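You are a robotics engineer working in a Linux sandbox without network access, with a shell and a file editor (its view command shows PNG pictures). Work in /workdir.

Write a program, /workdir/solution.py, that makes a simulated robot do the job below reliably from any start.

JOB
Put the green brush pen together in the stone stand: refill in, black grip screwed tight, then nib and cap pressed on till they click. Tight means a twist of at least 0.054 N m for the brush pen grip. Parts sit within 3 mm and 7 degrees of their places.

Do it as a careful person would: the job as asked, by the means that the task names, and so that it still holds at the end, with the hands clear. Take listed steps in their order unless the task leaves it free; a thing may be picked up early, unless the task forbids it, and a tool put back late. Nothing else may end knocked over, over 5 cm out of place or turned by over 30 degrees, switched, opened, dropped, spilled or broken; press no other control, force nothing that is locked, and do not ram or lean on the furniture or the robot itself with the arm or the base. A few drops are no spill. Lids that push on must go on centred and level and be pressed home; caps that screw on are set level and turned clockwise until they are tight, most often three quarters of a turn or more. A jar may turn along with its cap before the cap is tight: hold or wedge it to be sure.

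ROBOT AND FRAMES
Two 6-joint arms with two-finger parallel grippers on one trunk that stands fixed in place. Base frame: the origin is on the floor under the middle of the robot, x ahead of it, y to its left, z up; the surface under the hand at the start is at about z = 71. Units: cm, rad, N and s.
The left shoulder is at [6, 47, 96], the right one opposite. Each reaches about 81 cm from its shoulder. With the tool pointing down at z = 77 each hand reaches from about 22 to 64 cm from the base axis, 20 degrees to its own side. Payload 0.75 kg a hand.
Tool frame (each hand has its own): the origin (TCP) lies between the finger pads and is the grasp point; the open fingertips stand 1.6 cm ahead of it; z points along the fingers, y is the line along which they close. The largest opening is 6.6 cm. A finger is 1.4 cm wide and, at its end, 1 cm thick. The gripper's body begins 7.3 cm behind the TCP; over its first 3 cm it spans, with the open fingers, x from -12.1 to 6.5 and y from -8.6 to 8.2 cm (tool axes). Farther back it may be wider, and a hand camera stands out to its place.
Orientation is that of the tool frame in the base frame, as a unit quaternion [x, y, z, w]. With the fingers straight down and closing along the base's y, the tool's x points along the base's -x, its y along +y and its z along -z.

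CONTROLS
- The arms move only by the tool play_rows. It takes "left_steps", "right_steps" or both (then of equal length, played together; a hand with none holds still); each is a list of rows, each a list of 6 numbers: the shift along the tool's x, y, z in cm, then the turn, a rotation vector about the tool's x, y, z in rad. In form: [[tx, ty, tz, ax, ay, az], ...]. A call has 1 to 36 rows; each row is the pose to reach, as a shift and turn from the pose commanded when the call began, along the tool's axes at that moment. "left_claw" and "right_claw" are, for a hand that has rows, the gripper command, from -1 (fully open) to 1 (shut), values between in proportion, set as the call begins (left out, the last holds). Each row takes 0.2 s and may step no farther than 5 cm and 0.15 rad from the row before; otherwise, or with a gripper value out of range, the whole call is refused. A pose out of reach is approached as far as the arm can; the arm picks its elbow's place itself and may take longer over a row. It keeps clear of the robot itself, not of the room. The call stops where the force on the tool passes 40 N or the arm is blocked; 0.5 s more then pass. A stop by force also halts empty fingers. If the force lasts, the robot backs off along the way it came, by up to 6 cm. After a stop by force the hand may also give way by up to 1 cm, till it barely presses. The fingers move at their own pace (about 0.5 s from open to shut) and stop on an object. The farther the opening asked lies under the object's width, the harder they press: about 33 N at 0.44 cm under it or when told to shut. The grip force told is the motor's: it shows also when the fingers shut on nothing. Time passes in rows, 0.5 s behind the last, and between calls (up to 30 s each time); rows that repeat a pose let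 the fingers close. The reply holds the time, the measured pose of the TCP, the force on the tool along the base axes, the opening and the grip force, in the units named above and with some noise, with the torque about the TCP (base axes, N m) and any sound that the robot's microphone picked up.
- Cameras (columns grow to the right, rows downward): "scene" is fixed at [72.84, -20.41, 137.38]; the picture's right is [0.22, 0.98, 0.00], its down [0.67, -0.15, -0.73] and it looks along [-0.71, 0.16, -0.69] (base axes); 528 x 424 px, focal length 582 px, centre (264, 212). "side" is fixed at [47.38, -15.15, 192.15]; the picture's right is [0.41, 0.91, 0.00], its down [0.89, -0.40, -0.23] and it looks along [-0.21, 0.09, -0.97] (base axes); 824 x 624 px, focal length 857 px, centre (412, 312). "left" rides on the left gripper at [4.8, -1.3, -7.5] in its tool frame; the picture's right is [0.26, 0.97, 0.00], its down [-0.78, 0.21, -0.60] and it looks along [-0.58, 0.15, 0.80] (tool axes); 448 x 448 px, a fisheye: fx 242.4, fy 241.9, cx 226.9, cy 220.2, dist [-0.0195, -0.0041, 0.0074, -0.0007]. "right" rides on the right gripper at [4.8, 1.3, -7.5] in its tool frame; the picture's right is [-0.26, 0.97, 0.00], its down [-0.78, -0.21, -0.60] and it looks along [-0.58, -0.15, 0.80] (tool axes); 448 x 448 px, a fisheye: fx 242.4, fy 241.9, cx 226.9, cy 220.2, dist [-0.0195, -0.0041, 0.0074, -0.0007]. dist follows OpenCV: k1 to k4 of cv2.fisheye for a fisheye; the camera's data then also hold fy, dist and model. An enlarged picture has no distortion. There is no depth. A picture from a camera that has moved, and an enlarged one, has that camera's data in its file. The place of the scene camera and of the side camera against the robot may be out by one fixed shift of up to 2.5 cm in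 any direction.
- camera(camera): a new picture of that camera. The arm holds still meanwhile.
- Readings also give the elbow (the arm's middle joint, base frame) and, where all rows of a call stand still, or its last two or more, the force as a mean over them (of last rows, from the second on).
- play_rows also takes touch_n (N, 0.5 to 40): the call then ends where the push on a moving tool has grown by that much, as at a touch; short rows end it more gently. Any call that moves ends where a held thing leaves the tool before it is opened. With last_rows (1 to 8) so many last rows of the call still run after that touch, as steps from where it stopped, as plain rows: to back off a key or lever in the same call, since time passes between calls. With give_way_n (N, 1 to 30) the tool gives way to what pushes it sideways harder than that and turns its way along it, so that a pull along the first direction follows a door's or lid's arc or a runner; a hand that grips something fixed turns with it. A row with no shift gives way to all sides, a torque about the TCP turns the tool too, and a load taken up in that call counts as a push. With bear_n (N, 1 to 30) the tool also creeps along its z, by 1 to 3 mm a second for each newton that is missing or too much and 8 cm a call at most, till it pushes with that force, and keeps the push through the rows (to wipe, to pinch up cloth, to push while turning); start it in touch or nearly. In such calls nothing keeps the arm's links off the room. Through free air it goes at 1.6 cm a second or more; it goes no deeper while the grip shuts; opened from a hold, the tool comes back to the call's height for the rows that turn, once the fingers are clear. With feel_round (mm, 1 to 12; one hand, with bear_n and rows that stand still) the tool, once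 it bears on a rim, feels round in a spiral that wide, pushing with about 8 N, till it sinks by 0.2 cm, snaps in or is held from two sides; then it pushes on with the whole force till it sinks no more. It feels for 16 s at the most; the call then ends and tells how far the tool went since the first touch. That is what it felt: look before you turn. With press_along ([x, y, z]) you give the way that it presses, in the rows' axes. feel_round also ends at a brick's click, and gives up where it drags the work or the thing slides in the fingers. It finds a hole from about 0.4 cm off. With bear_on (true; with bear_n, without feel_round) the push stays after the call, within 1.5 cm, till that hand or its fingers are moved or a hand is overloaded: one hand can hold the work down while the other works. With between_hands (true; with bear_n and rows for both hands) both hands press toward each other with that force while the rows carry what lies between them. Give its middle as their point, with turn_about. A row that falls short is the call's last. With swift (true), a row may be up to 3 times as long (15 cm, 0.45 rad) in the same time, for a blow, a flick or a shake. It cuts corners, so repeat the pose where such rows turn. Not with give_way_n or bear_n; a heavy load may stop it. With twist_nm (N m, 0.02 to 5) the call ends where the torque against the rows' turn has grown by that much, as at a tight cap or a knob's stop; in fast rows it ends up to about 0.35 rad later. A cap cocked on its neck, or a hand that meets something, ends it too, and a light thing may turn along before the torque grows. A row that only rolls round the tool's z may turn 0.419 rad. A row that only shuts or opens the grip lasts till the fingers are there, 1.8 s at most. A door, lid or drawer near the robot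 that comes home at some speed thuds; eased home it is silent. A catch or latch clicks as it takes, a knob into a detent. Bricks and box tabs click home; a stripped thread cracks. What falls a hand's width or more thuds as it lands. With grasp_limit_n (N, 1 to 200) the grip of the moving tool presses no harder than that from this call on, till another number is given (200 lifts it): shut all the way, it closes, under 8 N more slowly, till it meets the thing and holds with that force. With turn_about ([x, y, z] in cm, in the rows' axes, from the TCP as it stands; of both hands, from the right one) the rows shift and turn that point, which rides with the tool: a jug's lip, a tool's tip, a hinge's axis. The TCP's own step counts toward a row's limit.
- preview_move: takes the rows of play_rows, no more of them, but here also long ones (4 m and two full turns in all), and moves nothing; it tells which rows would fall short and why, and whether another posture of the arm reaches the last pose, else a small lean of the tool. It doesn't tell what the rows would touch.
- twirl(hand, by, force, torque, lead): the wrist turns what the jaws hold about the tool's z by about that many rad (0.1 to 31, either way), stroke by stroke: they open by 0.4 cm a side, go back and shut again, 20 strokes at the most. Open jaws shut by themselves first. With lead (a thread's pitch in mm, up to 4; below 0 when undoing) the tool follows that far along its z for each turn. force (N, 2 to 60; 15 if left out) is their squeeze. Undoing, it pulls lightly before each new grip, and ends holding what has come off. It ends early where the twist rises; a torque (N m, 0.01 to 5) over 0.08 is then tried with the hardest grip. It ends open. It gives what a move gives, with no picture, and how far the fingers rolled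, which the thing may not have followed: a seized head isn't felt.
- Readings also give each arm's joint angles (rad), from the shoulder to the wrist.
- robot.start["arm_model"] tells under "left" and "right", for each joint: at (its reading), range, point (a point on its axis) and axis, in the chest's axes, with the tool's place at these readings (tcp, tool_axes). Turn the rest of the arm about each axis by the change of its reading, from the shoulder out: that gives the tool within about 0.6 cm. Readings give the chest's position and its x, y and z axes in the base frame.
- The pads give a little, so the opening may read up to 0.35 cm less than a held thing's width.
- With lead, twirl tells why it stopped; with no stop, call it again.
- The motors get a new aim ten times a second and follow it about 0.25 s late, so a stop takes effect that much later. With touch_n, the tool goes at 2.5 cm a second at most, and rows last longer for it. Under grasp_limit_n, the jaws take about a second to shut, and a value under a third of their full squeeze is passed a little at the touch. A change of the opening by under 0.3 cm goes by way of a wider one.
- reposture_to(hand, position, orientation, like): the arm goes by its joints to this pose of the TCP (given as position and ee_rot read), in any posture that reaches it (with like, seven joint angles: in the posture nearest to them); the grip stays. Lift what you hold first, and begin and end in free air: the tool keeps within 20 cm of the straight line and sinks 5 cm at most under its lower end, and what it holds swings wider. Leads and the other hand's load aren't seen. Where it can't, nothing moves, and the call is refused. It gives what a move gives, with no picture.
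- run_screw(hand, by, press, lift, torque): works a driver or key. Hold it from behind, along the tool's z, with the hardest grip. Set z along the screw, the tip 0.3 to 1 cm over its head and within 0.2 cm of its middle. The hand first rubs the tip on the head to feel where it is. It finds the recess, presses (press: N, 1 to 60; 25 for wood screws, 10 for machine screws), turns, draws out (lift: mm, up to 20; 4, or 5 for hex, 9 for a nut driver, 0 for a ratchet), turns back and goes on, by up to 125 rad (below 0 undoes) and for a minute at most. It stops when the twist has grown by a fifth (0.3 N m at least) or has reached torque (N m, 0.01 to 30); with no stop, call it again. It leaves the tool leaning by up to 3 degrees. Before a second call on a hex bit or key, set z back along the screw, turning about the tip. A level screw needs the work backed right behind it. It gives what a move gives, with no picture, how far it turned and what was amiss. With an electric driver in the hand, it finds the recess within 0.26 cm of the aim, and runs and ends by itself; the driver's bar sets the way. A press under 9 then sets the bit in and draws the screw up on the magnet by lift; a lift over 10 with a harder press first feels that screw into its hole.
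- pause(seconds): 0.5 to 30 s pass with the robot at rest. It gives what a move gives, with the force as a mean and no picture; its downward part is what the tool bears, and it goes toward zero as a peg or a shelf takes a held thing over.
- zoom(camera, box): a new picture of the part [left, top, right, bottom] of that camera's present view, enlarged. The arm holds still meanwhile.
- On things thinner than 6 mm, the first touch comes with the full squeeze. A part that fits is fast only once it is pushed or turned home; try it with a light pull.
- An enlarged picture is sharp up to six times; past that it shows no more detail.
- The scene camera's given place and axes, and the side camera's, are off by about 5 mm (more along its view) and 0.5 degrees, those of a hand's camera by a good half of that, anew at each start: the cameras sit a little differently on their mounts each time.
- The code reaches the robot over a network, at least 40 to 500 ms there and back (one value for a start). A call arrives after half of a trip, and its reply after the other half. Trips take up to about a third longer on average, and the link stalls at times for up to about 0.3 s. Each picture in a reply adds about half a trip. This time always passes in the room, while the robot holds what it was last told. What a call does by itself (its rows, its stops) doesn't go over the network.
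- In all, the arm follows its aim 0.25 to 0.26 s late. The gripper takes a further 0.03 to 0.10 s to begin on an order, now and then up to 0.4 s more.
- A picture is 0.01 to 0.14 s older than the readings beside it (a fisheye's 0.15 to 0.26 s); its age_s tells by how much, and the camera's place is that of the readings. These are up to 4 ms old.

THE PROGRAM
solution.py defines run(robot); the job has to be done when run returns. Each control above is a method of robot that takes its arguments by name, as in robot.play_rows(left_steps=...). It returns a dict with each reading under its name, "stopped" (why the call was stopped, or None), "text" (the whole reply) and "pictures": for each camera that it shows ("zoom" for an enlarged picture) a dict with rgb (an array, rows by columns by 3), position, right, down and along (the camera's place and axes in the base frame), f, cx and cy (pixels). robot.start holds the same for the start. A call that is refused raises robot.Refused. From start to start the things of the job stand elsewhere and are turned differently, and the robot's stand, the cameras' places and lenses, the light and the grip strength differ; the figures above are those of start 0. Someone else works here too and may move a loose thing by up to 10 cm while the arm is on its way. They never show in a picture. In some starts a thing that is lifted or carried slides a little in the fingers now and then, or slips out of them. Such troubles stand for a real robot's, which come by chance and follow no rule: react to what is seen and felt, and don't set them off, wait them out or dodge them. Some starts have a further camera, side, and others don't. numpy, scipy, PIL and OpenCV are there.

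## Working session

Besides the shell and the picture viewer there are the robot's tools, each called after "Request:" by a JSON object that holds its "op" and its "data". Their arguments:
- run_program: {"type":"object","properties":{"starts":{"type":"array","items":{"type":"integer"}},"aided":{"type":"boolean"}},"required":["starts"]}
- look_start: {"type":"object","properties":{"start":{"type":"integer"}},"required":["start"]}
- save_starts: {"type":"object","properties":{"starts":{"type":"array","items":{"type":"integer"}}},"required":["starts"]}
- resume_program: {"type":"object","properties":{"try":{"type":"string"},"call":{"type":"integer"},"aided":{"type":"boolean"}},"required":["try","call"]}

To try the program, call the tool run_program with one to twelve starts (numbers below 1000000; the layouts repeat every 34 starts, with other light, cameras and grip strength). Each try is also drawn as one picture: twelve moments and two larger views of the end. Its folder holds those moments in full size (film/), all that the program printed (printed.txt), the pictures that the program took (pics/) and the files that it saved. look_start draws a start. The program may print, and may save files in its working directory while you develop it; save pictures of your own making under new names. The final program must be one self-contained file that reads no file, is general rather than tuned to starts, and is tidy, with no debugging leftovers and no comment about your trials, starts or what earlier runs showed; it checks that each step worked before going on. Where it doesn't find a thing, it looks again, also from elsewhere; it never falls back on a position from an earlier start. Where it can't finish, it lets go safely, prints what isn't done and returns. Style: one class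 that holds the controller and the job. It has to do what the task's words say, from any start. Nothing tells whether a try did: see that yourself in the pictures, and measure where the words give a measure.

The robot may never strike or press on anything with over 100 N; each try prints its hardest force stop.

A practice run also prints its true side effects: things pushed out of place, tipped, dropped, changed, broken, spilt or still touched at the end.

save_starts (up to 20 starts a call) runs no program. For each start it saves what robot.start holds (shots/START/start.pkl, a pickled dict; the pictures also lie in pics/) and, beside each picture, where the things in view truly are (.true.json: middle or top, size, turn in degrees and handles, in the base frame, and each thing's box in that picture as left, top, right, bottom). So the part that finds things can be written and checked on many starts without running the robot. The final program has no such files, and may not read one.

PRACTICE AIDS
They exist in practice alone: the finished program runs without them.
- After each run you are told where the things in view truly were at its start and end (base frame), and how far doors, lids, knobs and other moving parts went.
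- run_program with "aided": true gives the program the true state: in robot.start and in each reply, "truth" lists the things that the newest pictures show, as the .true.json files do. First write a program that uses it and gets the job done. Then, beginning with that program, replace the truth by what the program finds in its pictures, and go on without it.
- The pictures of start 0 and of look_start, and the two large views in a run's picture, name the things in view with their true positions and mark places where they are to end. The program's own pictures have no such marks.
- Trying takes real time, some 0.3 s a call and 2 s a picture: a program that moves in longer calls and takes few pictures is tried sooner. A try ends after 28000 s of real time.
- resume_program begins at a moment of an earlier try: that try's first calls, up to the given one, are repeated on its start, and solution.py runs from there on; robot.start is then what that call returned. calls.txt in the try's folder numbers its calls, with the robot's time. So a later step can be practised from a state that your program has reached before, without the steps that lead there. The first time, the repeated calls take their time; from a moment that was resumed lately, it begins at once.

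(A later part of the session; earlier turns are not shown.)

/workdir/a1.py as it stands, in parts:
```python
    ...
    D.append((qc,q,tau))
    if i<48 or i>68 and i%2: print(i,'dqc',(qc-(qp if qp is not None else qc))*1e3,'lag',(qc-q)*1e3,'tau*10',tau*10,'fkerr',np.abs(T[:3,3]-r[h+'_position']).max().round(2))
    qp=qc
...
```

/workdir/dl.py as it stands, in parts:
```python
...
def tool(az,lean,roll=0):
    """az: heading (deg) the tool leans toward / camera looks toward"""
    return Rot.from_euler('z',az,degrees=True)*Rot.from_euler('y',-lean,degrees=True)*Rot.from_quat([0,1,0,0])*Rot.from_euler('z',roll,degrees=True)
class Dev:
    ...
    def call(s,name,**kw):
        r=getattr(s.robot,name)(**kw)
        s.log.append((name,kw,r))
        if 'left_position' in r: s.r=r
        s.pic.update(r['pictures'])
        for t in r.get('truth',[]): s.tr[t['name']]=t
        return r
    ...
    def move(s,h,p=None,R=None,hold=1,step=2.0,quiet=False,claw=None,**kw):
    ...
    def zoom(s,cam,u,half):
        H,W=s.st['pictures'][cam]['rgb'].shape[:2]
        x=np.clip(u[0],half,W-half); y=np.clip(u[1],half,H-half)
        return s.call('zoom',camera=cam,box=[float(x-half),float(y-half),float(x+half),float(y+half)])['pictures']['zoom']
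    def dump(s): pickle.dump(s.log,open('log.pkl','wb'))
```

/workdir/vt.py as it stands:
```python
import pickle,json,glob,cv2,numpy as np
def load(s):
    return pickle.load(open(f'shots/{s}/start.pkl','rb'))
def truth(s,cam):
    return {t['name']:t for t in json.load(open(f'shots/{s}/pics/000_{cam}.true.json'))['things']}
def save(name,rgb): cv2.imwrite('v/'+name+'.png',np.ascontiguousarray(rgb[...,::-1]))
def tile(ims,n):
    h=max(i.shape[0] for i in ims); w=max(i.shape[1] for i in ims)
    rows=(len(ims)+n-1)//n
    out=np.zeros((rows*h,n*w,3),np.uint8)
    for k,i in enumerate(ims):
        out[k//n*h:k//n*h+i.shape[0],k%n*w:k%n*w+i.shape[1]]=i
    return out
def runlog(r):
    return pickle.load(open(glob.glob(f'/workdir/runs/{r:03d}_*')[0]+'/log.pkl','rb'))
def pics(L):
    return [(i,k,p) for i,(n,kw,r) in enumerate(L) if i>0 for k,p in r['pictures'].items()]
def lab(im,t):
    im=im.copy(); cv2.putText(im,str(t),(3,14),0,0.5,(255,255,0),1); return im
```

```bash
cd /workdir; mkdir -p src; cat > src/a_geom.py <<'E'
"""Puts a brush pen together in its stone stand: refill, grip, nib and cap.

The arms' readings are degrees and millimetres off, so everything fine is measured
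by fitting models of the stand, the parts and the fingers to the edges in the
pictures of the two hand cameras. Lengths are in cm, angles in rad, poses are 4 x 4.
"""
from types import SimpleNamespace as Record

import cv2
import numpy as np
from scipy.spatial import ConvexHull
from scipy.spatial.transform import Rotation

UP = np.array([0.0, 0.0, 1.0])
DEG = np.pi / 180


# ---------------------------------------------------------------- poses

def unit(v):
    v = np.asarray(v, float)
    return v / (np.linalg.norm(v, axis=-1, keepdims=True) + 1e-12)


def turn(vector):
    """Rotation matrix of a rotation vector."""
    return cv2.Rodrigues(np.asarray(vector, float))[0]


def turn_of(matrix):
    return Rotation.from_matrix(matrix[:3, :3]).as_rotvec()


def pose(position=(0, 0, 0), rotation=None):
    T = np.eye(4)
    T[:3, 3] = position
    if rotation is not None:
        T[:3, :3] = rotation
    return T


def inverse(T):
    return pose(-T[:3, :3].T @ T[:3, 3], T[:3, :3].T)


def apply(T, points):
    return np.asarray(points, float) @ T[:3, :3].T + T[:3, 3]


def nudge(T, step):
    """T shifted by step[:3] and turned about its own origin by step[3:], in the outer axes."""
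    return pose(T[:3, 3] + step[:3], turn(step[3:]) @ T[:3, :3])


def gap(A, B):
    """The step that nudges B onto A."""
    return np.r_[A[:3, 3] - B[:3, 3], turn_of(A[:3, :3] @ B[:3, :3].T)]


def align(a, b):
    """The least rotation that takes direction a to direction b."""
    a, b = unit(a), unit(b)
    axis = np.cross(a, b)
    if np.linalg.norm(axis) < 1e-9 and a @ b < 0:
        axis = np.cross(a, [0.36, 0.48, 0.8])
    return turn(unit(axis) * np.arccos(np.clip(a @ b, -1, 1)))


def angle(a, b):
    return float(np.arccos(np.clip(unit(a) @ unit(b), -1, 1)))


E
cat > src/c_vision.py <<'E'
# ---------------------------------------------------------------- pictures

def tones(rgb):
    """Brightness, greenness and warmth; their differences don't depend on the light's colour."""
    r, g, b = np.moveaxis(np.log(np.asarray(rgb, np.float32) + 14), -1, 0)
    return np.stack([(r + g + b) / 5, g - (r + b) / 2, (r - b) * 0.7], -1)


def make_view(picture, camera):
    given = pose(picture["position"], Rotation.from_matrix(
        np.array([picture["right"], picture["down"], picture["along"]]).T).as_matrix())
    return Record(camera=camera, given=given, rgb=picture["rgb"],
                  image=cv2.GaussianBlur(tones(picture["rgb"]), (0, 0), 0.7),
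                  focal=np.array([picture["f"], picture.get("fy", picture["f"])]),
                  centre=np.array([picture["cx"], picture["cy"]]) - 0.5,
                  dist=picture["dist"] if picture.get("model") == "fisheye" else None)


def project(view, points):
    """Pixels of points that are given in the camera's frame."""
    xy, z = points[..., :2], points[..., 2:]
    if view.dist is None:
        return view.centre + view.focal * xy / np.maximum(z, 1e-3)
    r = np.linalg.norm(xy, axis=-1, keepdims=True) + 1e-9
    theta = np.arctan2(r, z)
    bent = theta * np.polyval(np.r_[view.dist[::-1], 1], theta ** 2)
    return view.centre + view.focal * xy * bent / r


def rays(view, pixels):
    """Unit rays, in the camera's frame, through pixels."""
    xy = (np.asarray(pixels, float) - view.centre) / view.focal
    if view.dist is None:
        return unit(np.concatenate([xy, np.ones_like(xy[..., :1])], -1))
    bent = np.linalg.norm(xy, axis=-1, keepdims=True) + 1e-9
    theta = bent
    for _ in range(4):
        theta = bent / np.polyval(np.r_[view.dist[::-1], 1], theta ** 2)
    return np.concatenate([xy / bent * np.sin(theta), np.cos(theta)], -1)


def in_view(view, pixels, border=3):
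    size = np.array(view.image.shape[1::-1])
    inside = np.all((pixels > border) & (pixels < size - 1 - border), -1)
    if view.dist is not None:
        inside &= np.linalg.norm((pixels - view.centre) / view.focal, axis=-1) < 1.0
    return inside


def sample(image, pixels):
    flat = np.asarray(pixels, np.float32).reshape(-1, 2)
    grid = np.resize(flat, (-(-len(flat) // 1024), 1024, 2))
    values = cv2.remap(image, grid, None, cv2.INTER_LINEAR, borderMode=cv2.BORDER_REPLICATE)
    return values.reshape(grid.shape[0] * 1024, -1)[:len(flat)].reshape(*pixels.shape[:-1], -1)


def hit_cone(cone, origin, directions):
    """How far each ray goes to a capped cone (z0, r0, z1, r1) about the z axis."""
    z0, r0, z1, r1 = cone
    slope = (r1 - r0) / (z1 - z0)
    dx, dy, dz = directions.T
    r = r0 + slope * (origin[2] - z0)
    a = dx * dx + dy * dy - (slope * dz) ** 2
    b = origin[0] * dx + origin[1] * dy - r * slope * dz
    c = origin[0] ** 2 + origin[1] ** 2 - r * r
    best = np.full(len(dz), np.inf)
    with np.errstate(all="ignore"):
        root = np.sqrt(b * b - a * c)
        for t in ((-b - root) / a, (-b + root) / a):
            z = origin[2] + t * dz
            best = np.where((t > 0) & (z >= z0) & (z <= z1) & (t < best), t, best)
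        for z, radius in ((z0, r0), (z1, r1)):
            t = (z - origin[2]) / dz
            within = np.hypot(origin[0] + t * dx, origin[1] + t * dy) <= radius
            best = np.where((t > 0) & within & (t < best), t, best)
    return best


def hit_block(planes, origin, directions):
    """How far each ray goes to the convex solid with these outward planes."""
    rate = directions @ planes[:, :3].T
    with np.errstate(all="ignore"):
        t = -(planes[:, :3] @ origin + planes[:, 3]) / rate
    enter = np.where(rate < 0, t, -np.inf).max(1)
    leave = np.where(rate >= 0, t, np.inf).min(1)
    return np.where((enter < leave) & (enter > 0), enter, np.inf)


def cast(scene, eye, directions):
    """Distance, body number and material of what each ray from the camera pose `eye` meets."""
    depth = np.full(len(directions), np.inf)
    body = np.full(len(directions), -1)
    material = np.full(len(directions), TABLE)
    for number, (shape, T) in enumerate(scene.values()):
        local = inverse(T) @ eye
        origin, ways = local[:3, 3], directions @ local[:3, :3].T
        hits = [(hit_cone(cone, origin, ways), stuff) for *cone, stuff in shape.cones]
        hits += [(hit_block(planes, origin, ways), stuff) for planes, stuff in shape.blocks]
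        for t, stuff in hits:
            nearer = t < depth
            depth[nearer], body[nearer], material[nearer] = t[nearer], number, stuff
    return depth, body, material


def outline(shape, eye, spacing):
    """Points and directions of the edges that a shape may show to an eye in its frame."""
    lines = list(shape.lines)
    distance, heading = np.hypot(eye[0], eye[1]), np.arctan2(eye[1], eye[0])
    for z0, r0, z1, r1, _ in shape.cones:
        cosine = (r0 + (r1 - r0) / (z1 - z0) * (eye[2] - z0)) / (distance + 1e-9)
        if abs(cosine) < 1:
            for phi in heading + np.arccos(cosine) * np.array([-1, 1]):
                c, s = np.cos(phi), np.sin(phi)
                lines.append(([r0 * c, r0 * s, z0], [r1 * c, r1 * s, z1]))
    points, tangents = [np.zeros((0, 3))], [np.zeros((0, 3))]
    for a, b in np.array(lines, float):
        n = int(np.linalg.norm(b - a) / spacing) + 1
        points.append(a + np.outer((np.arange(n) + 0.5) / n, b - a))
        tangents.append(np.tile(unit(b - a), (n, 1)))
    for z, r in shape.rims:
        phi = np.linspace(0, 2 * np.pi, max(int(2 * np.pi * r / spacing), 8), endpoint=False)
        points.append(np.c_[r * np.cos(phi), r * np.sin(phi), np.full(len(phi), z)])
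        tangents.append(np.c_[-np.sin(phi), np.cos(phi), 0 * phi])
    return np.vstack(points), np.vstack(tangents)


def visible_edges(view, eye, scene, names, step=4.0):
    """The edge points of the named bodies that the view should show, with the change of tone
    that is expected across each."""
    found = []
    for name in names:
        shape, T = scene[name]
        local = inverse(eye) @ T
        spacing = step * shape.sparse * np.linalg.norm(local[:3, 3]) / view.focal[0]
        points, tangents = outline(shape, inverse(local)[:3, 3], max(spacing, 0.03))
        seen = apply(local, points)
        pixels = project(view, seen)
        along = project(view, apply(local, points + 0.01 * tangents)) - pixels
        keep = in_view(view, pixels) & (seen[:, 2] > 0.5)
        found.append((np.full(keep.sum(), list(scene).index(name)), points[keep], pixels[keep],
                      unit(along[keep])[:, ::-1] * [1, -1], np.linalg.norm(seen[keep], axis=1)))
    owner, points, pixels, normals, distance = map(np.concatenate, zip(*found))
    offsets = np.array([1.2, -1.2, 3.5, -3.5])[:, None, None]
    depth, body, material = (a.reshape(4, -1) for a in cast(
        scene, eye, rays(view, pixels + offsets * normals).reshape(-1, 3)))
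    slack = 0.25 + 5 * distance / view.focal[0]
    own = (body[:2] == owner) & (np.abs(depth[:2] - distance) < 3 * slack)
    hidden = (depth < distance - slack) & (body != owner)
    hidden[:2] |= np.all(depth[:2] < distance - slack, 0)
    crease = np.all(material[:2] == STONE, 0)
    keep = own.any(0) & ~hidden.any(0) & ((material[0] != material[1]) | crease)
    change = TONES[material[0]] - TONES[material[1]]
    keep &= crease | (np.linalg.norm(change, axis=1) > 0.05)
    vague = crease | np.any(material[:2] == WHITE, 0) & (np.linalg.norm(change, axis=1) < 0.4)
    return Record(owner=owner[keep], points=points[keep], pixels=pixels[keep],
                  normals=normals[keep], change=change[keep], vague=vague[keep])


def strength(edges, difference):
    """How well measured changes of tone (..., edge, 3) suit the expected ones."""
    along = np.sum(difference * unit(edges.change), -1)
    size = np.linalg.norm(difference, axis=-1)
    return np.where(edges.vague, size, np.maximum(along, 0) * 0.8 + size * 0.2)


def find_edges(view, edges, reach):
    """For each edge point the offset along its normal to the likeliest edge in the picture,
    and that edge's weight."""
    steps = np.arange(-reach - 1.5, reach + 1.51, 0.5)
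    line = edges.pixels + steps[:, None, None] * edges.normals
    side = edges.normals[:, ::-1] * [1, -1]
    profile = sum(sample(view.image, line + k * side) for k in (-1.2, 0, 1.2)) / 3
    response = strength(edges, profile[4:] - profile[:-4])
    middle, at = response[1:-1], steps[3:-3, None]
    peak = (middle >= response[:-2]) & (middle > response[2:])
    enough = 0.04 + 0.2 * np.linalg.norm(edges.change, axis=1) * ~edges.vague
    quality = middle / (middle + enough)
    best = np.argmax(peak * quality * np.exp(-0.35 * (at / reach) ** 2), 0)
    column = np.arange(len(best))
    before, here, after = (response[best + k, column] for k in range(3))
    fine = np.clip(0.5 * (before - after) / np.minimum(before - 2 * here + after, -1e-6), -1, 1)
    weight = np.clip(quality[best, column] * 3.5 - 1, 0, 1) * peak[best, column]
    return at[best, 0] + 0.5 * fine, weight


def to_pixels(view, eye, scene, edges):
    pixels = np.zeros((len(edges.owner), 2))
    back = inverse(eye)
    for number, (_, T) in enumerate(scene.values()):
        mine = edges.owner == number
        if mine.any():
            pixels[mine] = project(view, apply(back @ T, edges.points[mine]))
    return pixels


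def fit(views, arrange, spread, names, start=None, reaches=(6, 4, 2.5, 2)):
    """Fits unknowns to the edges in several views.

    arrange(x) gives the cameras' poses and the scene {name: (shape, pose)}; spread is the prior
    standard deviation of each unknown about zero. A reach is in pixels of a view that has a
    focal length of 250; enlarged views search wider in proportion, less so at the end.
    """
    spread = np.asarray(spread, float)
    x = np.zeros(len(spread)) if start is None else np.array(start, float)
    for reach in reaches:
        eyes, scene = arrange(x)
        matches = []
        for view in views:
            edges = visible_edges(view, eyes[view.camera], scene, names)
            if len(edges.owner):
                wide = round(2 + (reach - 2) * max(1, view.focal[0] / 300) + 0.01, 0)
                matches.append((view, edges, *find_edges(view, edges, wide), wide))
        if not matches:
            return Record(x=x, spread=spread, share={}, count={}, score=0.0)

        def misfit(values):
            cameras, bodies = arrange(values)
            return np.concatenate([
                np.sum((to_pixels(v, cameras[v.camera], bodies, e) - e.pixels) * e.normals, 1) - at
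                for v, e, at, _, _ in matches])

        weight = np.concatenate([m[3] for m in matches])
        width = np.concatenate([np.full(len(m[3]), m[4], float) for m in matches])
        residual = misfit(x)
        slopes = np.array([(misfit(x + 1e-4 * row) - residual) / 1e-4 for row in np.eye(len(x))]).T
        step = np.zeros(len(x))
        for tightness in (1.0, 0.6, 0.4, 0.3, 0.25, 0.25):
            left = residual + slopes @ step
            w = weight / (1 + (left / (tightness * width + 0.1)) ** 2) ** 2 / 4
            normal = slopes.T @ (slopes * w[:, None]) + np.diag(spread ** -2)
            step = -np.linalg.solve(normal, slopes.T @ (w * residual) + x / spread ** 2)
        x = x + step
    good = (weight > 0.3) & (np.abs(residual + slopes @ step) < 1.2)
    keys = np.concatenate([[f"{v.camera} {list(scene)[n]}" for n in e.owner] for v, e, *_ in matches])
    share, count = {}, {}
    for key in set(keys):
        share[tuple(key.split())] = float(good[keys == key].mean())
        count[tuple(key.split())] = int(good[keys == key].sum())
    return Record(x=x, spread=np.sqrt(np.diag(np.linalg.inv(normal))), share=share, count=count,
                  score=float(good.mean()))


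def contrast(view, edges, pixels, normals, width):
    """How well the picture suits edges laid at each of many trial places (trial, edge, 2)."""
    difference = sample(view.image, pixels + width * normals) - sample(view.image, pixels - width * normals)
    size = np.linalg.norm(edges.change, axis=1) + 1e-6
    along = np.sum(difference * edges.change, -1) / size
    across = np.sqrt(np.maximum(np.sum(difference ** 2, -1) - along ** 2, 0))
    value = np.clip((along - 0.5 * across) / (0.5 * size), -0.3, 1)
    return np.sum(value * in_view(view, pixels) * ~edges.vague, -1) / max(np.sum(~edges.vague), 1)


E
cat > src/b_model.py <<'E'
# ---------------------------------------------------------------- shapes

TABLE, STONE, GREEN, BRASS, BLACK, WHITE, METAL = range(7)
COLOURS = [(150, 152, 155), (125, 112, 98), (28, 75, 45), (135, 100, 35), (26, 25, 25),
           (165, 160, 155), (32, 32, 33)]


def shape(cones=(), rims=(), blocks=(), lines=(), sparse=1.0):
    """A body of cones (z0, r0, z1, r1, material) and convex blocks (corners, material), with
    the rims (z, r) and straight lines that show as edges."""
    return Record(cones=list(cones), rims=list(rims), lines=list(lines), sparse=sparse,
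                  blocks=[(np.unique(ConvexHull(c).equations.round(6), axis=0), m) for c, m in blocks])


def prism(corners, z0, z1):
    """Corners and edges of an upright prism."""
    low, high = ([(x, y, z) for x, y in corners] for z in (z0, z1))
    rings = [(ring[i - 1], ring[i]) for ring in (low, high) for i in range(len(corners))]
    return low + high, rings + list(zip(low, high))


def stand_shape():
    corners, lines = prism([(-7.6, -12), (3.6, -12), (3.6, 12), (-7.6, 12)], -4.6, 0)
    return shape(blocks=[(corners, STONE)], lines=lines[4:], sparse=1.5)


def barrel_shape():
    corners, lines = prism([(0.92 * np.cos(a), 0.92 * np.sin(a)) for a in np.arange(6) * np.pi / 3], 0, 8.2)
    return shape([(8.2, 0.66, 9.2, 0.66, BRASS)], [(8.2, 0.66), (9.2, 0.66)], [(corners, GREEN)], lines[6:])


SHAPES = {
    "stand": stand_shape(),
    "barrel": barrel_shape(),
    "refill": shape([(0, 0.48, 10, 0.48, WHITE), (10, 0.42, 10.01, 0.42, BLACK)], [(0, 0.48), (10.01, 0.42)]),
    "grip": shape([(0, 0.85, 2.1, 0.85, BLACK), (2.1, 0.66, 3.5, 0.66, BLACK), (3.5, 0.66, 4.5, 0.5, BLACK)],
                  [(0, 0.85), (2.1, 0.85), (4.5, 0.5)]),
    "nib": shape([(0, 0.25, 1.5, 0.25, BLACK), (1.5, 0.48, 2.5, 0.48, BRASS), (2.5, 0.48, 2.9, 0.36, BRASS),
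                  (2.9, 0.33, 3.5, 0.31, BLACK), (3.5, 0.31, 4.5, 0.03, BLACK)], [(0, 0.25), (1.5, 0.48)]),
    "cap": shape([(0, 0.9, 5.6, 0.9, GREEN)], [(0, 0.9), (5.6, 0.9)]),
}
HOMES = {"stand": (0, 0, 0), "barrel": (0, 0, -2.8), "refill": (0, 9.6, -2.4), "nib": (0, 5, -1.5),
         "grip": (0, -5, -0.7), "cap": (0, -9.6, -1.0)}


E
cat > src/d_tones.py <<'E'
TONES = tones(COLOURS)


E
cat > mk.sh <<'E'
cd /workdir; cat src/a_geom.py src/b_model.py src/c_vision.py src/d_tones.py > eng.py
E
sh mk.sh
cat > a2.py <<'E'
from vt import *; from eng import *
import time
np.set_printoptions(precision=2,suppress=True,linewidth=170)
def overlay(view,eye,scene,names,k=2,reach=3):
    im=cv2.resize(view.rgb,None,fx=k,fy=k,interpolation=cv2.INTER_CUBIC)
    im=np.clip(im*1.5,0,255).astype(np.uint8)
    e=visible_edges(view,eye,scene,names)
    if len(e.owner)==0: return im
    at,w=find_edges(view,e,reach)
    for p,a,ww in zip(e.pixels,at,w):
        c=(0,255,255) if ww>0.3 and abs(a)<1.2 else (255,0,0)
        cv2.circle(im,tuple(np.round(((p+0.5)*k-0.5)*16).astype(int)),16,c,-1,cv2.LINE_AA,4)
    return im
def coarse(view,eye,tcp,scene,names,rng=np.random.default_rng(0)):
    e=visible_edges(view,eye,scene,names,step=6)
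    X=np.zeros((len(e.owner),3))
    for n,(s,T) in enumerate(scene.values()): X[e.owner==n]=apply(T,e.points[e.owner==n])
    mean=np.zeros(6); sd=np.array([.6,.6,.6,.06,.06,.04]); cov=np.diag(sd**2)
    for width,n in ((4,4000),(3,1500),(3,1000),(2,1000),(1.5,600)):
        S=rng.multivariate_normal(mean,cov,n)
        R=Rotation.from_rotvec(S[:,3:]).as_matrix()
        P=np.einsum('snj,sjk->snk',X[None]-tcp-S[:,None,:3],R)+tcp
        px=project(view,apply(inverse(eye),P))
        sc=contrast(view,e,px,e.normals,width)
        top=S[np.argsort(-sc)[:25]]; mean=top.mean(0); cov=np.cov(top.T)*1.3+np.diag((sd*.03)**2)
    return mean,sc.max()
def solve(L,ids,h,W,names=None,scene=None):
    views=[make_view(list(L[i][2]['pictures'].values())[0],h) for i in ids]
    r=[x[2] for x in L[:ids[0]] if h+'_position' in x[2]][-1]
    tcp=np.array(r[h+'_position'])
    scene=scene or {n:(SHAPES[n],W@pose(HOMES[n])) for n in SHAPES}
    names=names or list(scene)
    eye0=views[0].given
    m,sc=coarse(views[0],eye0,tcp,scene,names)
    def arr(x): return {h:nudge(pose(tcp),x)@pose(-tcp)@eye0},scene
    f=fit(views[:1],arr,[1,1,1,.1,.1,.1],names,start=m)
    f2=fit(views,arr,[1,1,1,.1,.1,.1],names,start=f.x,reaches=(3,2.5,2,2))
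    print(ids[0],round(sc,2),m[:3],m[3:]/DEG,'|',f.x[:3],f.x[3:]/DEG,round(f.score,2),'|',f2.x[:3],f2.x[3:]/DEG,round(f2.score,2))
    return views,arr(f2.x)[0][h],scene
if __name__=='__main__':
    L=runlog(5); W=pose([44,-7,75.6]); ims=[]
    for ids,h in (([3],'right'),([5,6,7,8,9,10],'right'),([12,13,14,15,16,17],'right'),([20],'left'),([25],'right')):
        t=time.time(); views,eye,scene=solve(L,ids,h,W); print(time.time()-t)
        ims+=[overlay(v,eye,scene,list(scene)) for v in views]
    save('a',tile([ims[1],ims[2],ims[4],ims[5]],2))
E
python3 a2.py
```

```text
3 0.58 [ 0.31 -0.45  0.14] [-2.39  2.4   0.72] | [ 0.38 -0.56  0.15] [-2.05  2.45  0.99] 0.65 | [ 0.37 -0.56  0.14] [-2.04  2.41  1.  ] 0.65
1.6217010021209717
5 0.71 [ 0.61 -0.89 -0.05] [-3.05  0.71 -0.62] | [ 0.55 -0.87  0.02] [-3.06  0.66 -0.76] 0.77 | [ 0.63 -0.93 -0.08] [-2.74  0.59 -0.58] 0.65
1.9331343173980713
12 0.32 [-0.57 -0.61  0.33] [-1.01 -0.43  1.23] | [-0.09 -0.47  0.4 ] [-1.28  1.35  1.58] 0.47 | [ 0.19 -0.46  0.26] [-1.24  2.33  1.61] 0.33
1.9761381149291992
20 0.76 [-0.02  0.92  0.39] [ 0.07 -2.58 -1.05] | [0.68 0.39 0.15] [ 0.26 -2.2  -1.84] 0.91 | [0.68 0.39 0.14] [ 0.25 -2.2  -1.84] 0.9
1.3981800079345703
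25 0.48 [ 0.25 -0.45  0.33] [-2.51  3.02  0.52] | [ 0.18 -0.58  0.19] [-1.77  2.12  1.2 ] 0.57 | [ 0.19 -0.57  0.19] [-1.79  2.14  1.18] 0.57
1.4540715217590332
```

View /workdir/v/a.png

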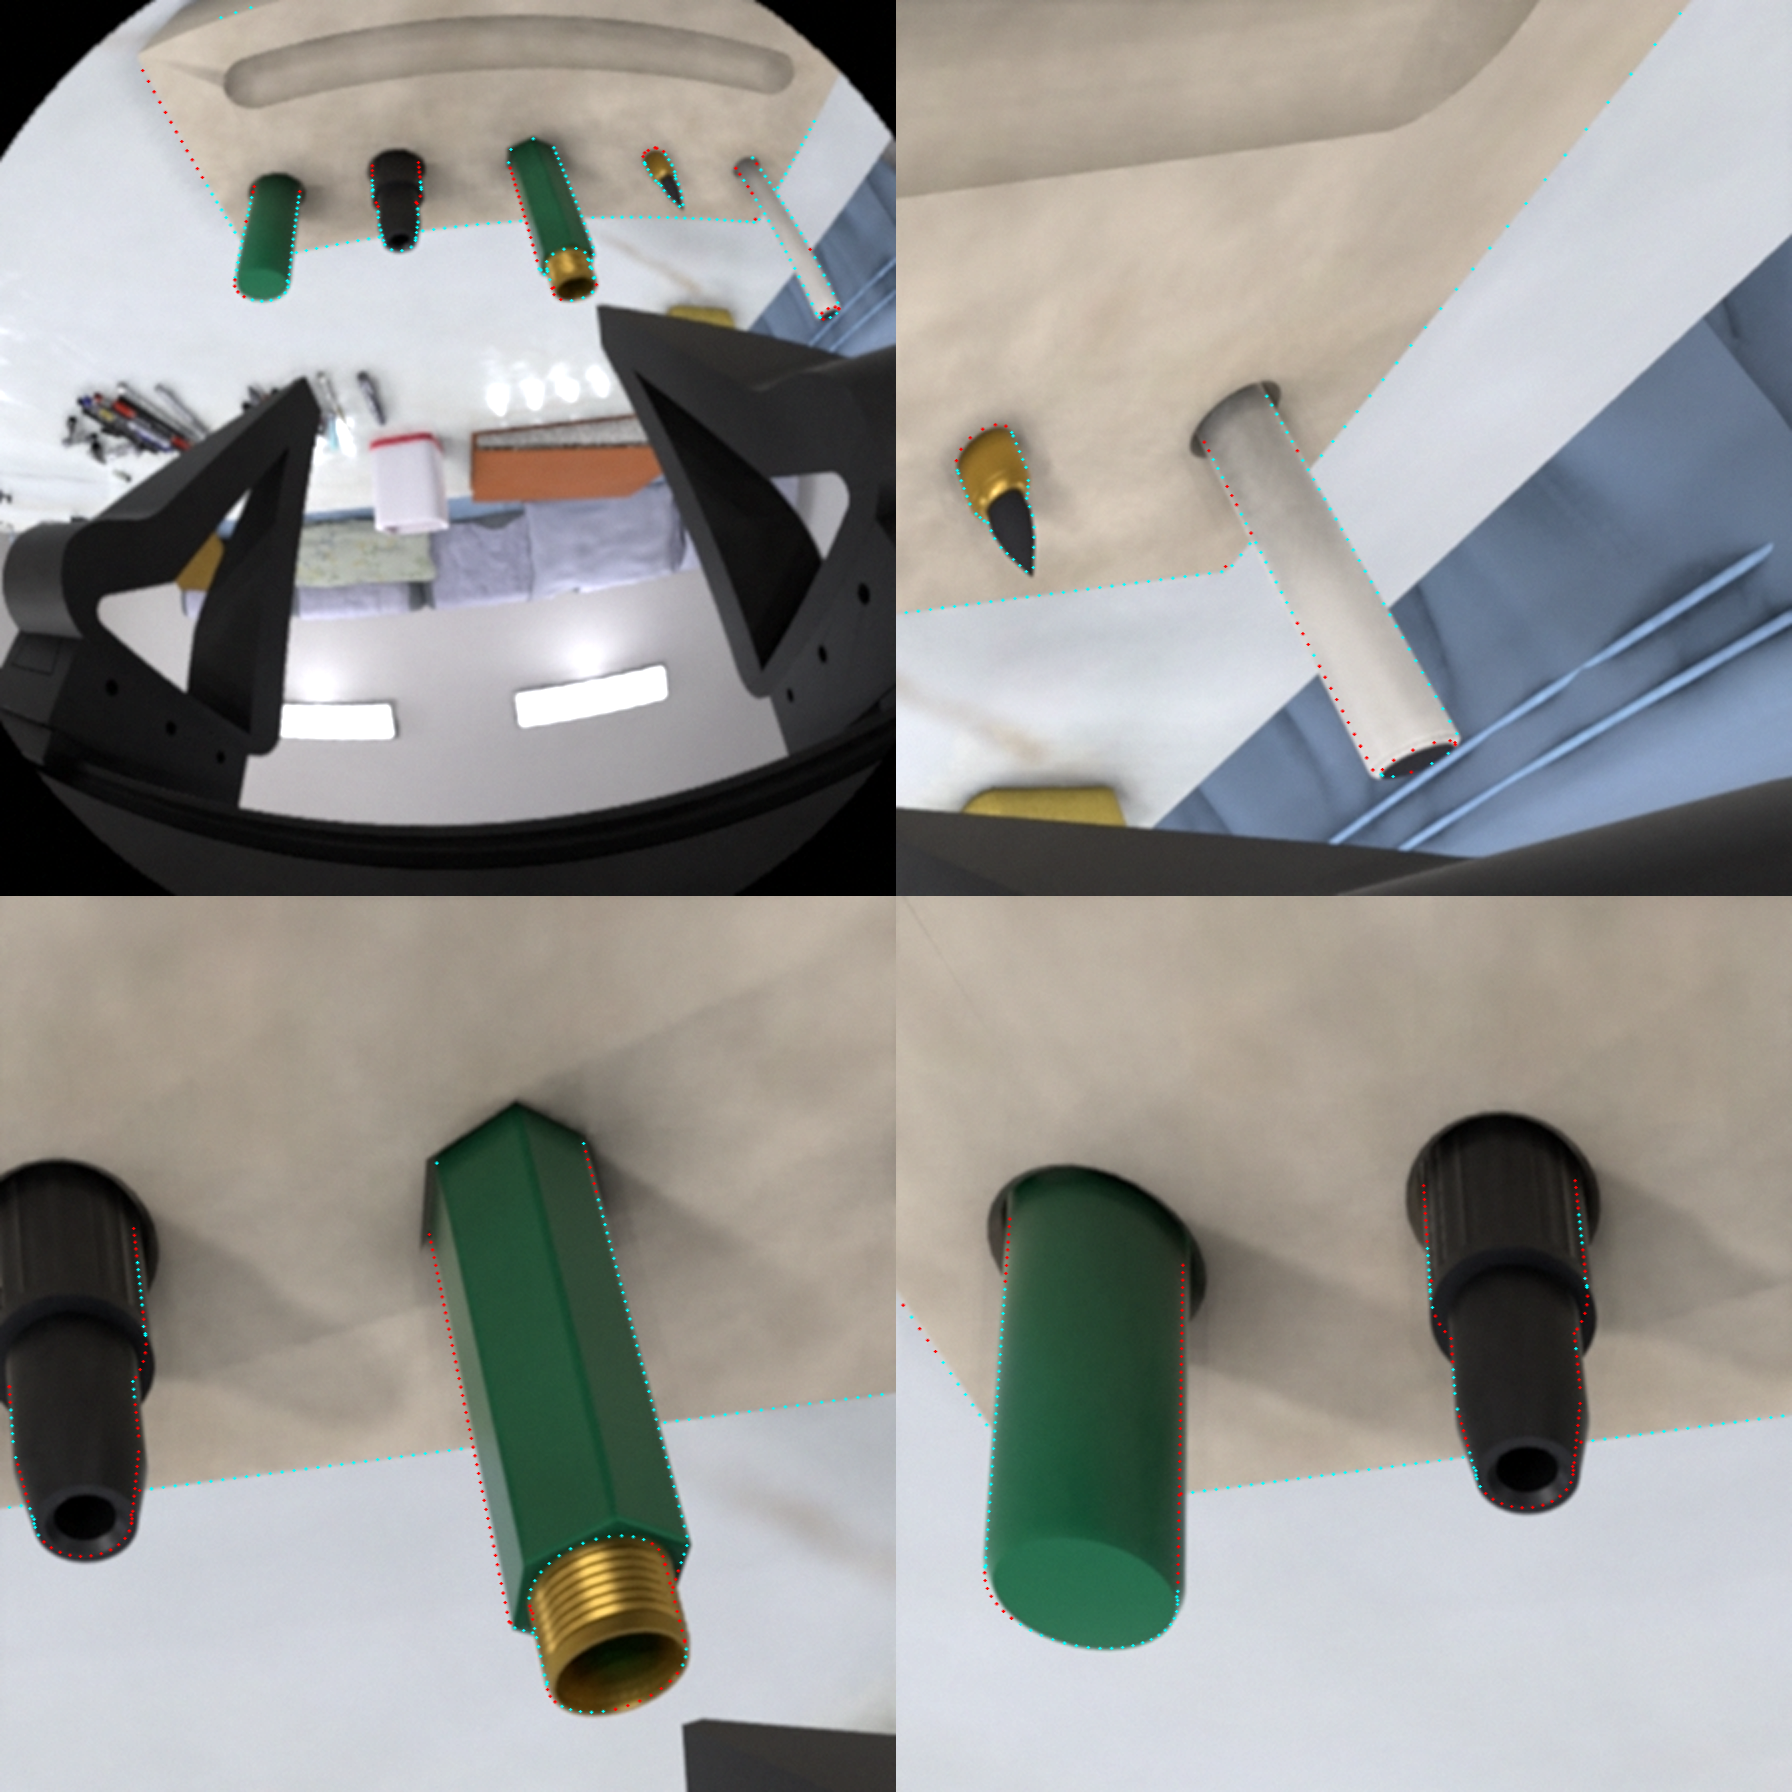

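```bash
cd /workdir; cat > solution.py <<'E'
import sys; sys.path.insert(0,'/workdir')
from dl import *
def run(robot):
    d=Dev(robot)
    try: go(d)
    finally: d.dump()
def go(d):
    b=np.array(d.tr['brush pen barrel']['centre']); b[2]=0
    names=['ink refill','brush nib','brush pen barrel','brush pen grip','green brush pen cap']
    C={n:np.array(d.tr[n]['centre']) for n in names}
    cam=lambda h:d.call('camera',camera=h)['pictures'][h]
    d.move('left',[34,20,100],tool(-45,0))
    # parts from the far side, low
    for dy,az,ns in ((-7,25,names[2:]),(3,25,names[:3])):
        d.move('right',b+[-5,dy-2,88],tool(az,40))
        d.move('right',b+[-5,dy-2,82.5],tool(az,42))
        p=cam('right')
        for n in ns: d.zoom('right',project(p,C[n]+[0,0,1.5]),50)
    d.move('right',b+[-2,-2,90],tool(50,15))
    for e in ([2,0,0],[-2,0,0],[0,2,0],[0,-2,0],[0,0,2],[0,0,-2]):
        d.move('right',b+[-2,-2,89]+e,quiet=True)
        d.move('right',b+[-2,-2,89])
        cam('right')
    for az,lean in ((50,0),(50,30),(0,15),(100,15)):
        d.move('right',b+[0,0,88],tool(az,lean)); cam('right')
    d.move('right',b+[0,0,87],tool(50,10))
    d.move('left',b+[-8,14,88],tool(-58,42))
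    p=cam('left')
    for n in names[:3]: d.zoom('left',project(p,C[n]+[0,0,1.5]),45)
    for az,cl in ((50,-1),(30,0),(120,-1),(120,0.6),(75,1)):
        d.move('right',None,tool(50,10)*Rot.from_euler('z',50-az,degrees=True),claw=cl,hold=5)
        p=cam('left')
        d.zoom('left',project(p,d.pose('right')[0]+[0,0,0]),55)
        d.zoom('left',project(p,d.pose('right')[0]+[0,0,6]),100)
        cam('right')
        d.zoom('right',[230,190],100 if cl<0.5 else 45)
E
```

```text
(no output)
```

Request:
{"op": "run_program", "data": {"starts": [11], "aided": true}}

```text
start 11: the program ran to its end; ended at 86 s after 76 calls; force stops 0; side effects: none; picture: runs/006_start11/film.png
truly, at the start (base frame, cm): ink refill middle [39.0, 7.6, 78.2], turned -90.0 degrees; brush pen grip middle [39.0, -7.0, 77.1], turned -90.0 degrees; brush nib middle [39.0, 3.0, 76.3], turned -90.0 degrees; green brush pen cap middle [39.0, -11.6, 77.4], turned -90.0 degrees; brush pen barrel middle [39.0, -2.0, 77.4], turned -90.0 degrees; stone pen stand middle [37.0, -2.0, 73.3], turned -90.0 degrees; sponge middle [62.0, 14.0, 72.6]
truly, at the end (base frame, cm): ink refill middle [39.0, 7.6, 78.2], turned -90.0 degrees; brush pen grip middle [39.0, -7.0, 77.1], turned -90.0 degrees; brush nib middle [39.0, 3.0, 76.3], turned -90.0 degrees; green brush pen cap middle [39.0, -11.6, 77.4], turned -90.0 degrees; brush pen barrel middle [39.0, -2.0, 77.4], turned -90.0 degrees; stone pen stand middle [37.0, -2.0, 73.3], turned -90.0 degrees; sponge middle [62.0, 14.0, 72.6]; left table drawer middle [44.2, -22.0, 61.2], slid to 0.0 (shut 0.0, open 28.0); grey rollerball pen middle [68.4, -13.5, 71.5], turned -92.0 degrees; broad pen nib middle [62.6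, -23.4, 71.4], turned to 0.0 degrees (shut 0.0, open 2.0); olive gel pen middle [68.3, -17.1, 71.4], turned -94.0 degrees; long double marker cap middle [65.2, -21.7, 71.6], turned 81.0 degrees; thick black marker middle [68.2, -19.7, 71.8], turned -97.0 degrees; pen button middle [69.6, -18.1, 71.4], slid to -0.0 (shut 0.0, open 0.5); grey twin-tip pen middle [68.7, -24.4, 71.4], turned -100.0 degrees; peach gel pen middle [69.6, -23.5, 71.5], turned -99.0 degrees
truly, parts that move: left table drawer slides from 0 (shut) to 280 (open) mm: 0 at the start, 0 to 0 on the way, 0 at the end; broad pen nib turns from 0 (shut) to 2 (open) degrees: 0 at the start, 0 to 0 on the way, 0 at the end; pen button slides from 0 (shut) to 5 (open) mm: -0 at the start, -0 to -0 on the way, -0 at the end
 0.2] w 6.58 0.2 
9  right cmd [34.  -1.  82.5] err [0.34 0.1  0.77] [ 0.4 -0.5 -0.4] F [0.0, 1.8, 4.6] T [-0.2, -0.03, -0.26] w 6.58 0.1 
14  right cmd [37. -4. 90.] err [-0.2  -0.17 -0.65] [-0.6  0.3 -0.2] F [-8.0, -9.8, -4.6] T [0.19, -0.25, 0.02] w 6.58 0.1 
16  right cmd [37. -4. 89.] err [ 0.13  0.   -0.95] [-0.6  0.5 -0. ] F [11.6, 13.5, -0.3] T [-0.19, 0.23, 0.02] w 6.58 0.1 
19  right cmd [37. -4. 89.] err [-0.17 -0.18 -0.01] [ 0.  -0.1 -0.1] F [-10.5, -13.3, -2.0] T [0.18, -0.27, -0.01] w 6.58 0.1 
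22  right cmd [37. -4. 89.] err [-0.07 -0.1  -1.28] [-1.2  0.7 -0.1] F [11.1, 17.0, -1.8] T [-0.34, 0.11, 0.0] w 6.58 0.0 
25  right cmd [37. -4. 89.] err [ 0.06 -0.28  0.21] [0.2 0.  0. ] F [-10.9, -15.6, -1.6] T [0.29, -0.1, 0.0] w 6.58 0.0 
28  right cmd [37. -4. 89.] err [0.13 0.1  0.69] [ 0.6 -0.5 -0.1] F [4.4, 5.0, 5.6] T [-0.24, 0.29, 0.03] w 6.58 0.0 
31  right cmd [37. -4. 89.] err [-0.17 -0.32 -1.16] [-1.   0.8  0. ] F [-4.8, -5.5, -6.7] T [0.27, -0.18, 0.0] w 6.58 0.1 
33  right cmd [39. -2. 88.] err [-0.07 -0.03  0.31] [-0.1 -0.2 -0.1] F [-17.3, -23.2, -2.5] T [0.18, -0.29, -0.02] w 6.58 0.1 
35  right cmd [39. -2. 88.] err [ 0.04 -0.17 -1.48] [-1.3  1.1 -0.4] F [12.4, 16.1, -5.0] T [-0.21, 0.24, -0.03] w 6.58 0.0 
37  right cmd [39. -2. 88.] err [ 0.03 -0.15  0.23] [-0.  -0.2  0.3] F [-12.5, -19.7, -1.1] T [0.22, -0.22, 0.12] w 6.58 0.0 
39  right cmd [39. -2. 88.] err [-0.16 -0.08  0.16] [ 0.  -0.1 -0.3] F [-16.4, -17.5, -1.5] T [0.17, -0.29, -0.06] w 6.58 0.0 
41  right cmd [39. -2. 87.] err [-0.02 -0.08  0.23] [ 0.1  0.1 -0.2] F [-12.7, -19.1, -0.7] T [0.33, -0.12, 0.0] w 6.58 0.0 
42  left cmd [31. 12. 88.] err [0.32 0.19 1.33] [ 0.8  0.6 -0. ] F [2.9, 1.0, 4.6] T [0.17, 0.19, -0.17] w 6.62 0.1 ["left hand out of reach, approached as far as the arm can: row 8 (row 8: the arm can't take that pose from this posture; short by 0.6 cm and 0.035 rad)"]
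47  right cmd [39. -2. 87.] err [0.03 0.02 0.25] [ 0.2 -0.  -0.2] F [-3.4, -5.4, 1.5] T [-0.16, 0.1, 0.01] w 6.58 0.0 
53  right cmd [39. -2. 87.] err [0.05 0.1  0.2 ] [ 0.4 -0.1  0.2] F [-1.9, -2.5, 1.2] T [0.08, -0.2, 0.03] w 3.28 0.0 
59  right cmd [39. -2. 87.] err [0.05 0.01 0.14] [ 0.1 -0.  -0.3] F [-5.0, -7.4, 1.2] T [-0.05, -0.1, -0.01] w 6.61 0.1 
65  right cmd [39. -2. 87.] err [0.06 0.02 0.1 ] [ 0.   0.  -0.2] F [-1.2, -2.9, 1.5] T [-0.07, 0.03, 0.03] w 1.34 0.0 
71  right cmd [39. -2. 87.] err [0.07 0.02 0.07] [ 0.   0.  -0.2] F [-2.9, -5.9, -0.1] T [0.23, -0.17, 0.01] w 0.0 20.3
```

```bash
cd /workdir; python3 -c "
from vt import *
P=dict((i,p) for i,k,p in pics(runlog(6)))
print(list(P))
save('a',tile([lab(np.clip(P[i]['rgb']*1.5,0,255).astype('uint8'),i) for i in (5,6,11,12,49,50,52,55,61,62,67,68)],4))
"
```

```text
[4, 5, 6, 7, 10, 11, 12, 13, 17, 20, 23, 26, 29, 32, 34, 36, 38, 40, 43, 44, 45, 46, 48, 49, 50, 51, 52, 54, 55, 56, 57, 58, 60, 61, 62, 63, 64, 66, 67, 68, 69, 70, 72, 73, 74, 75, 76]
```

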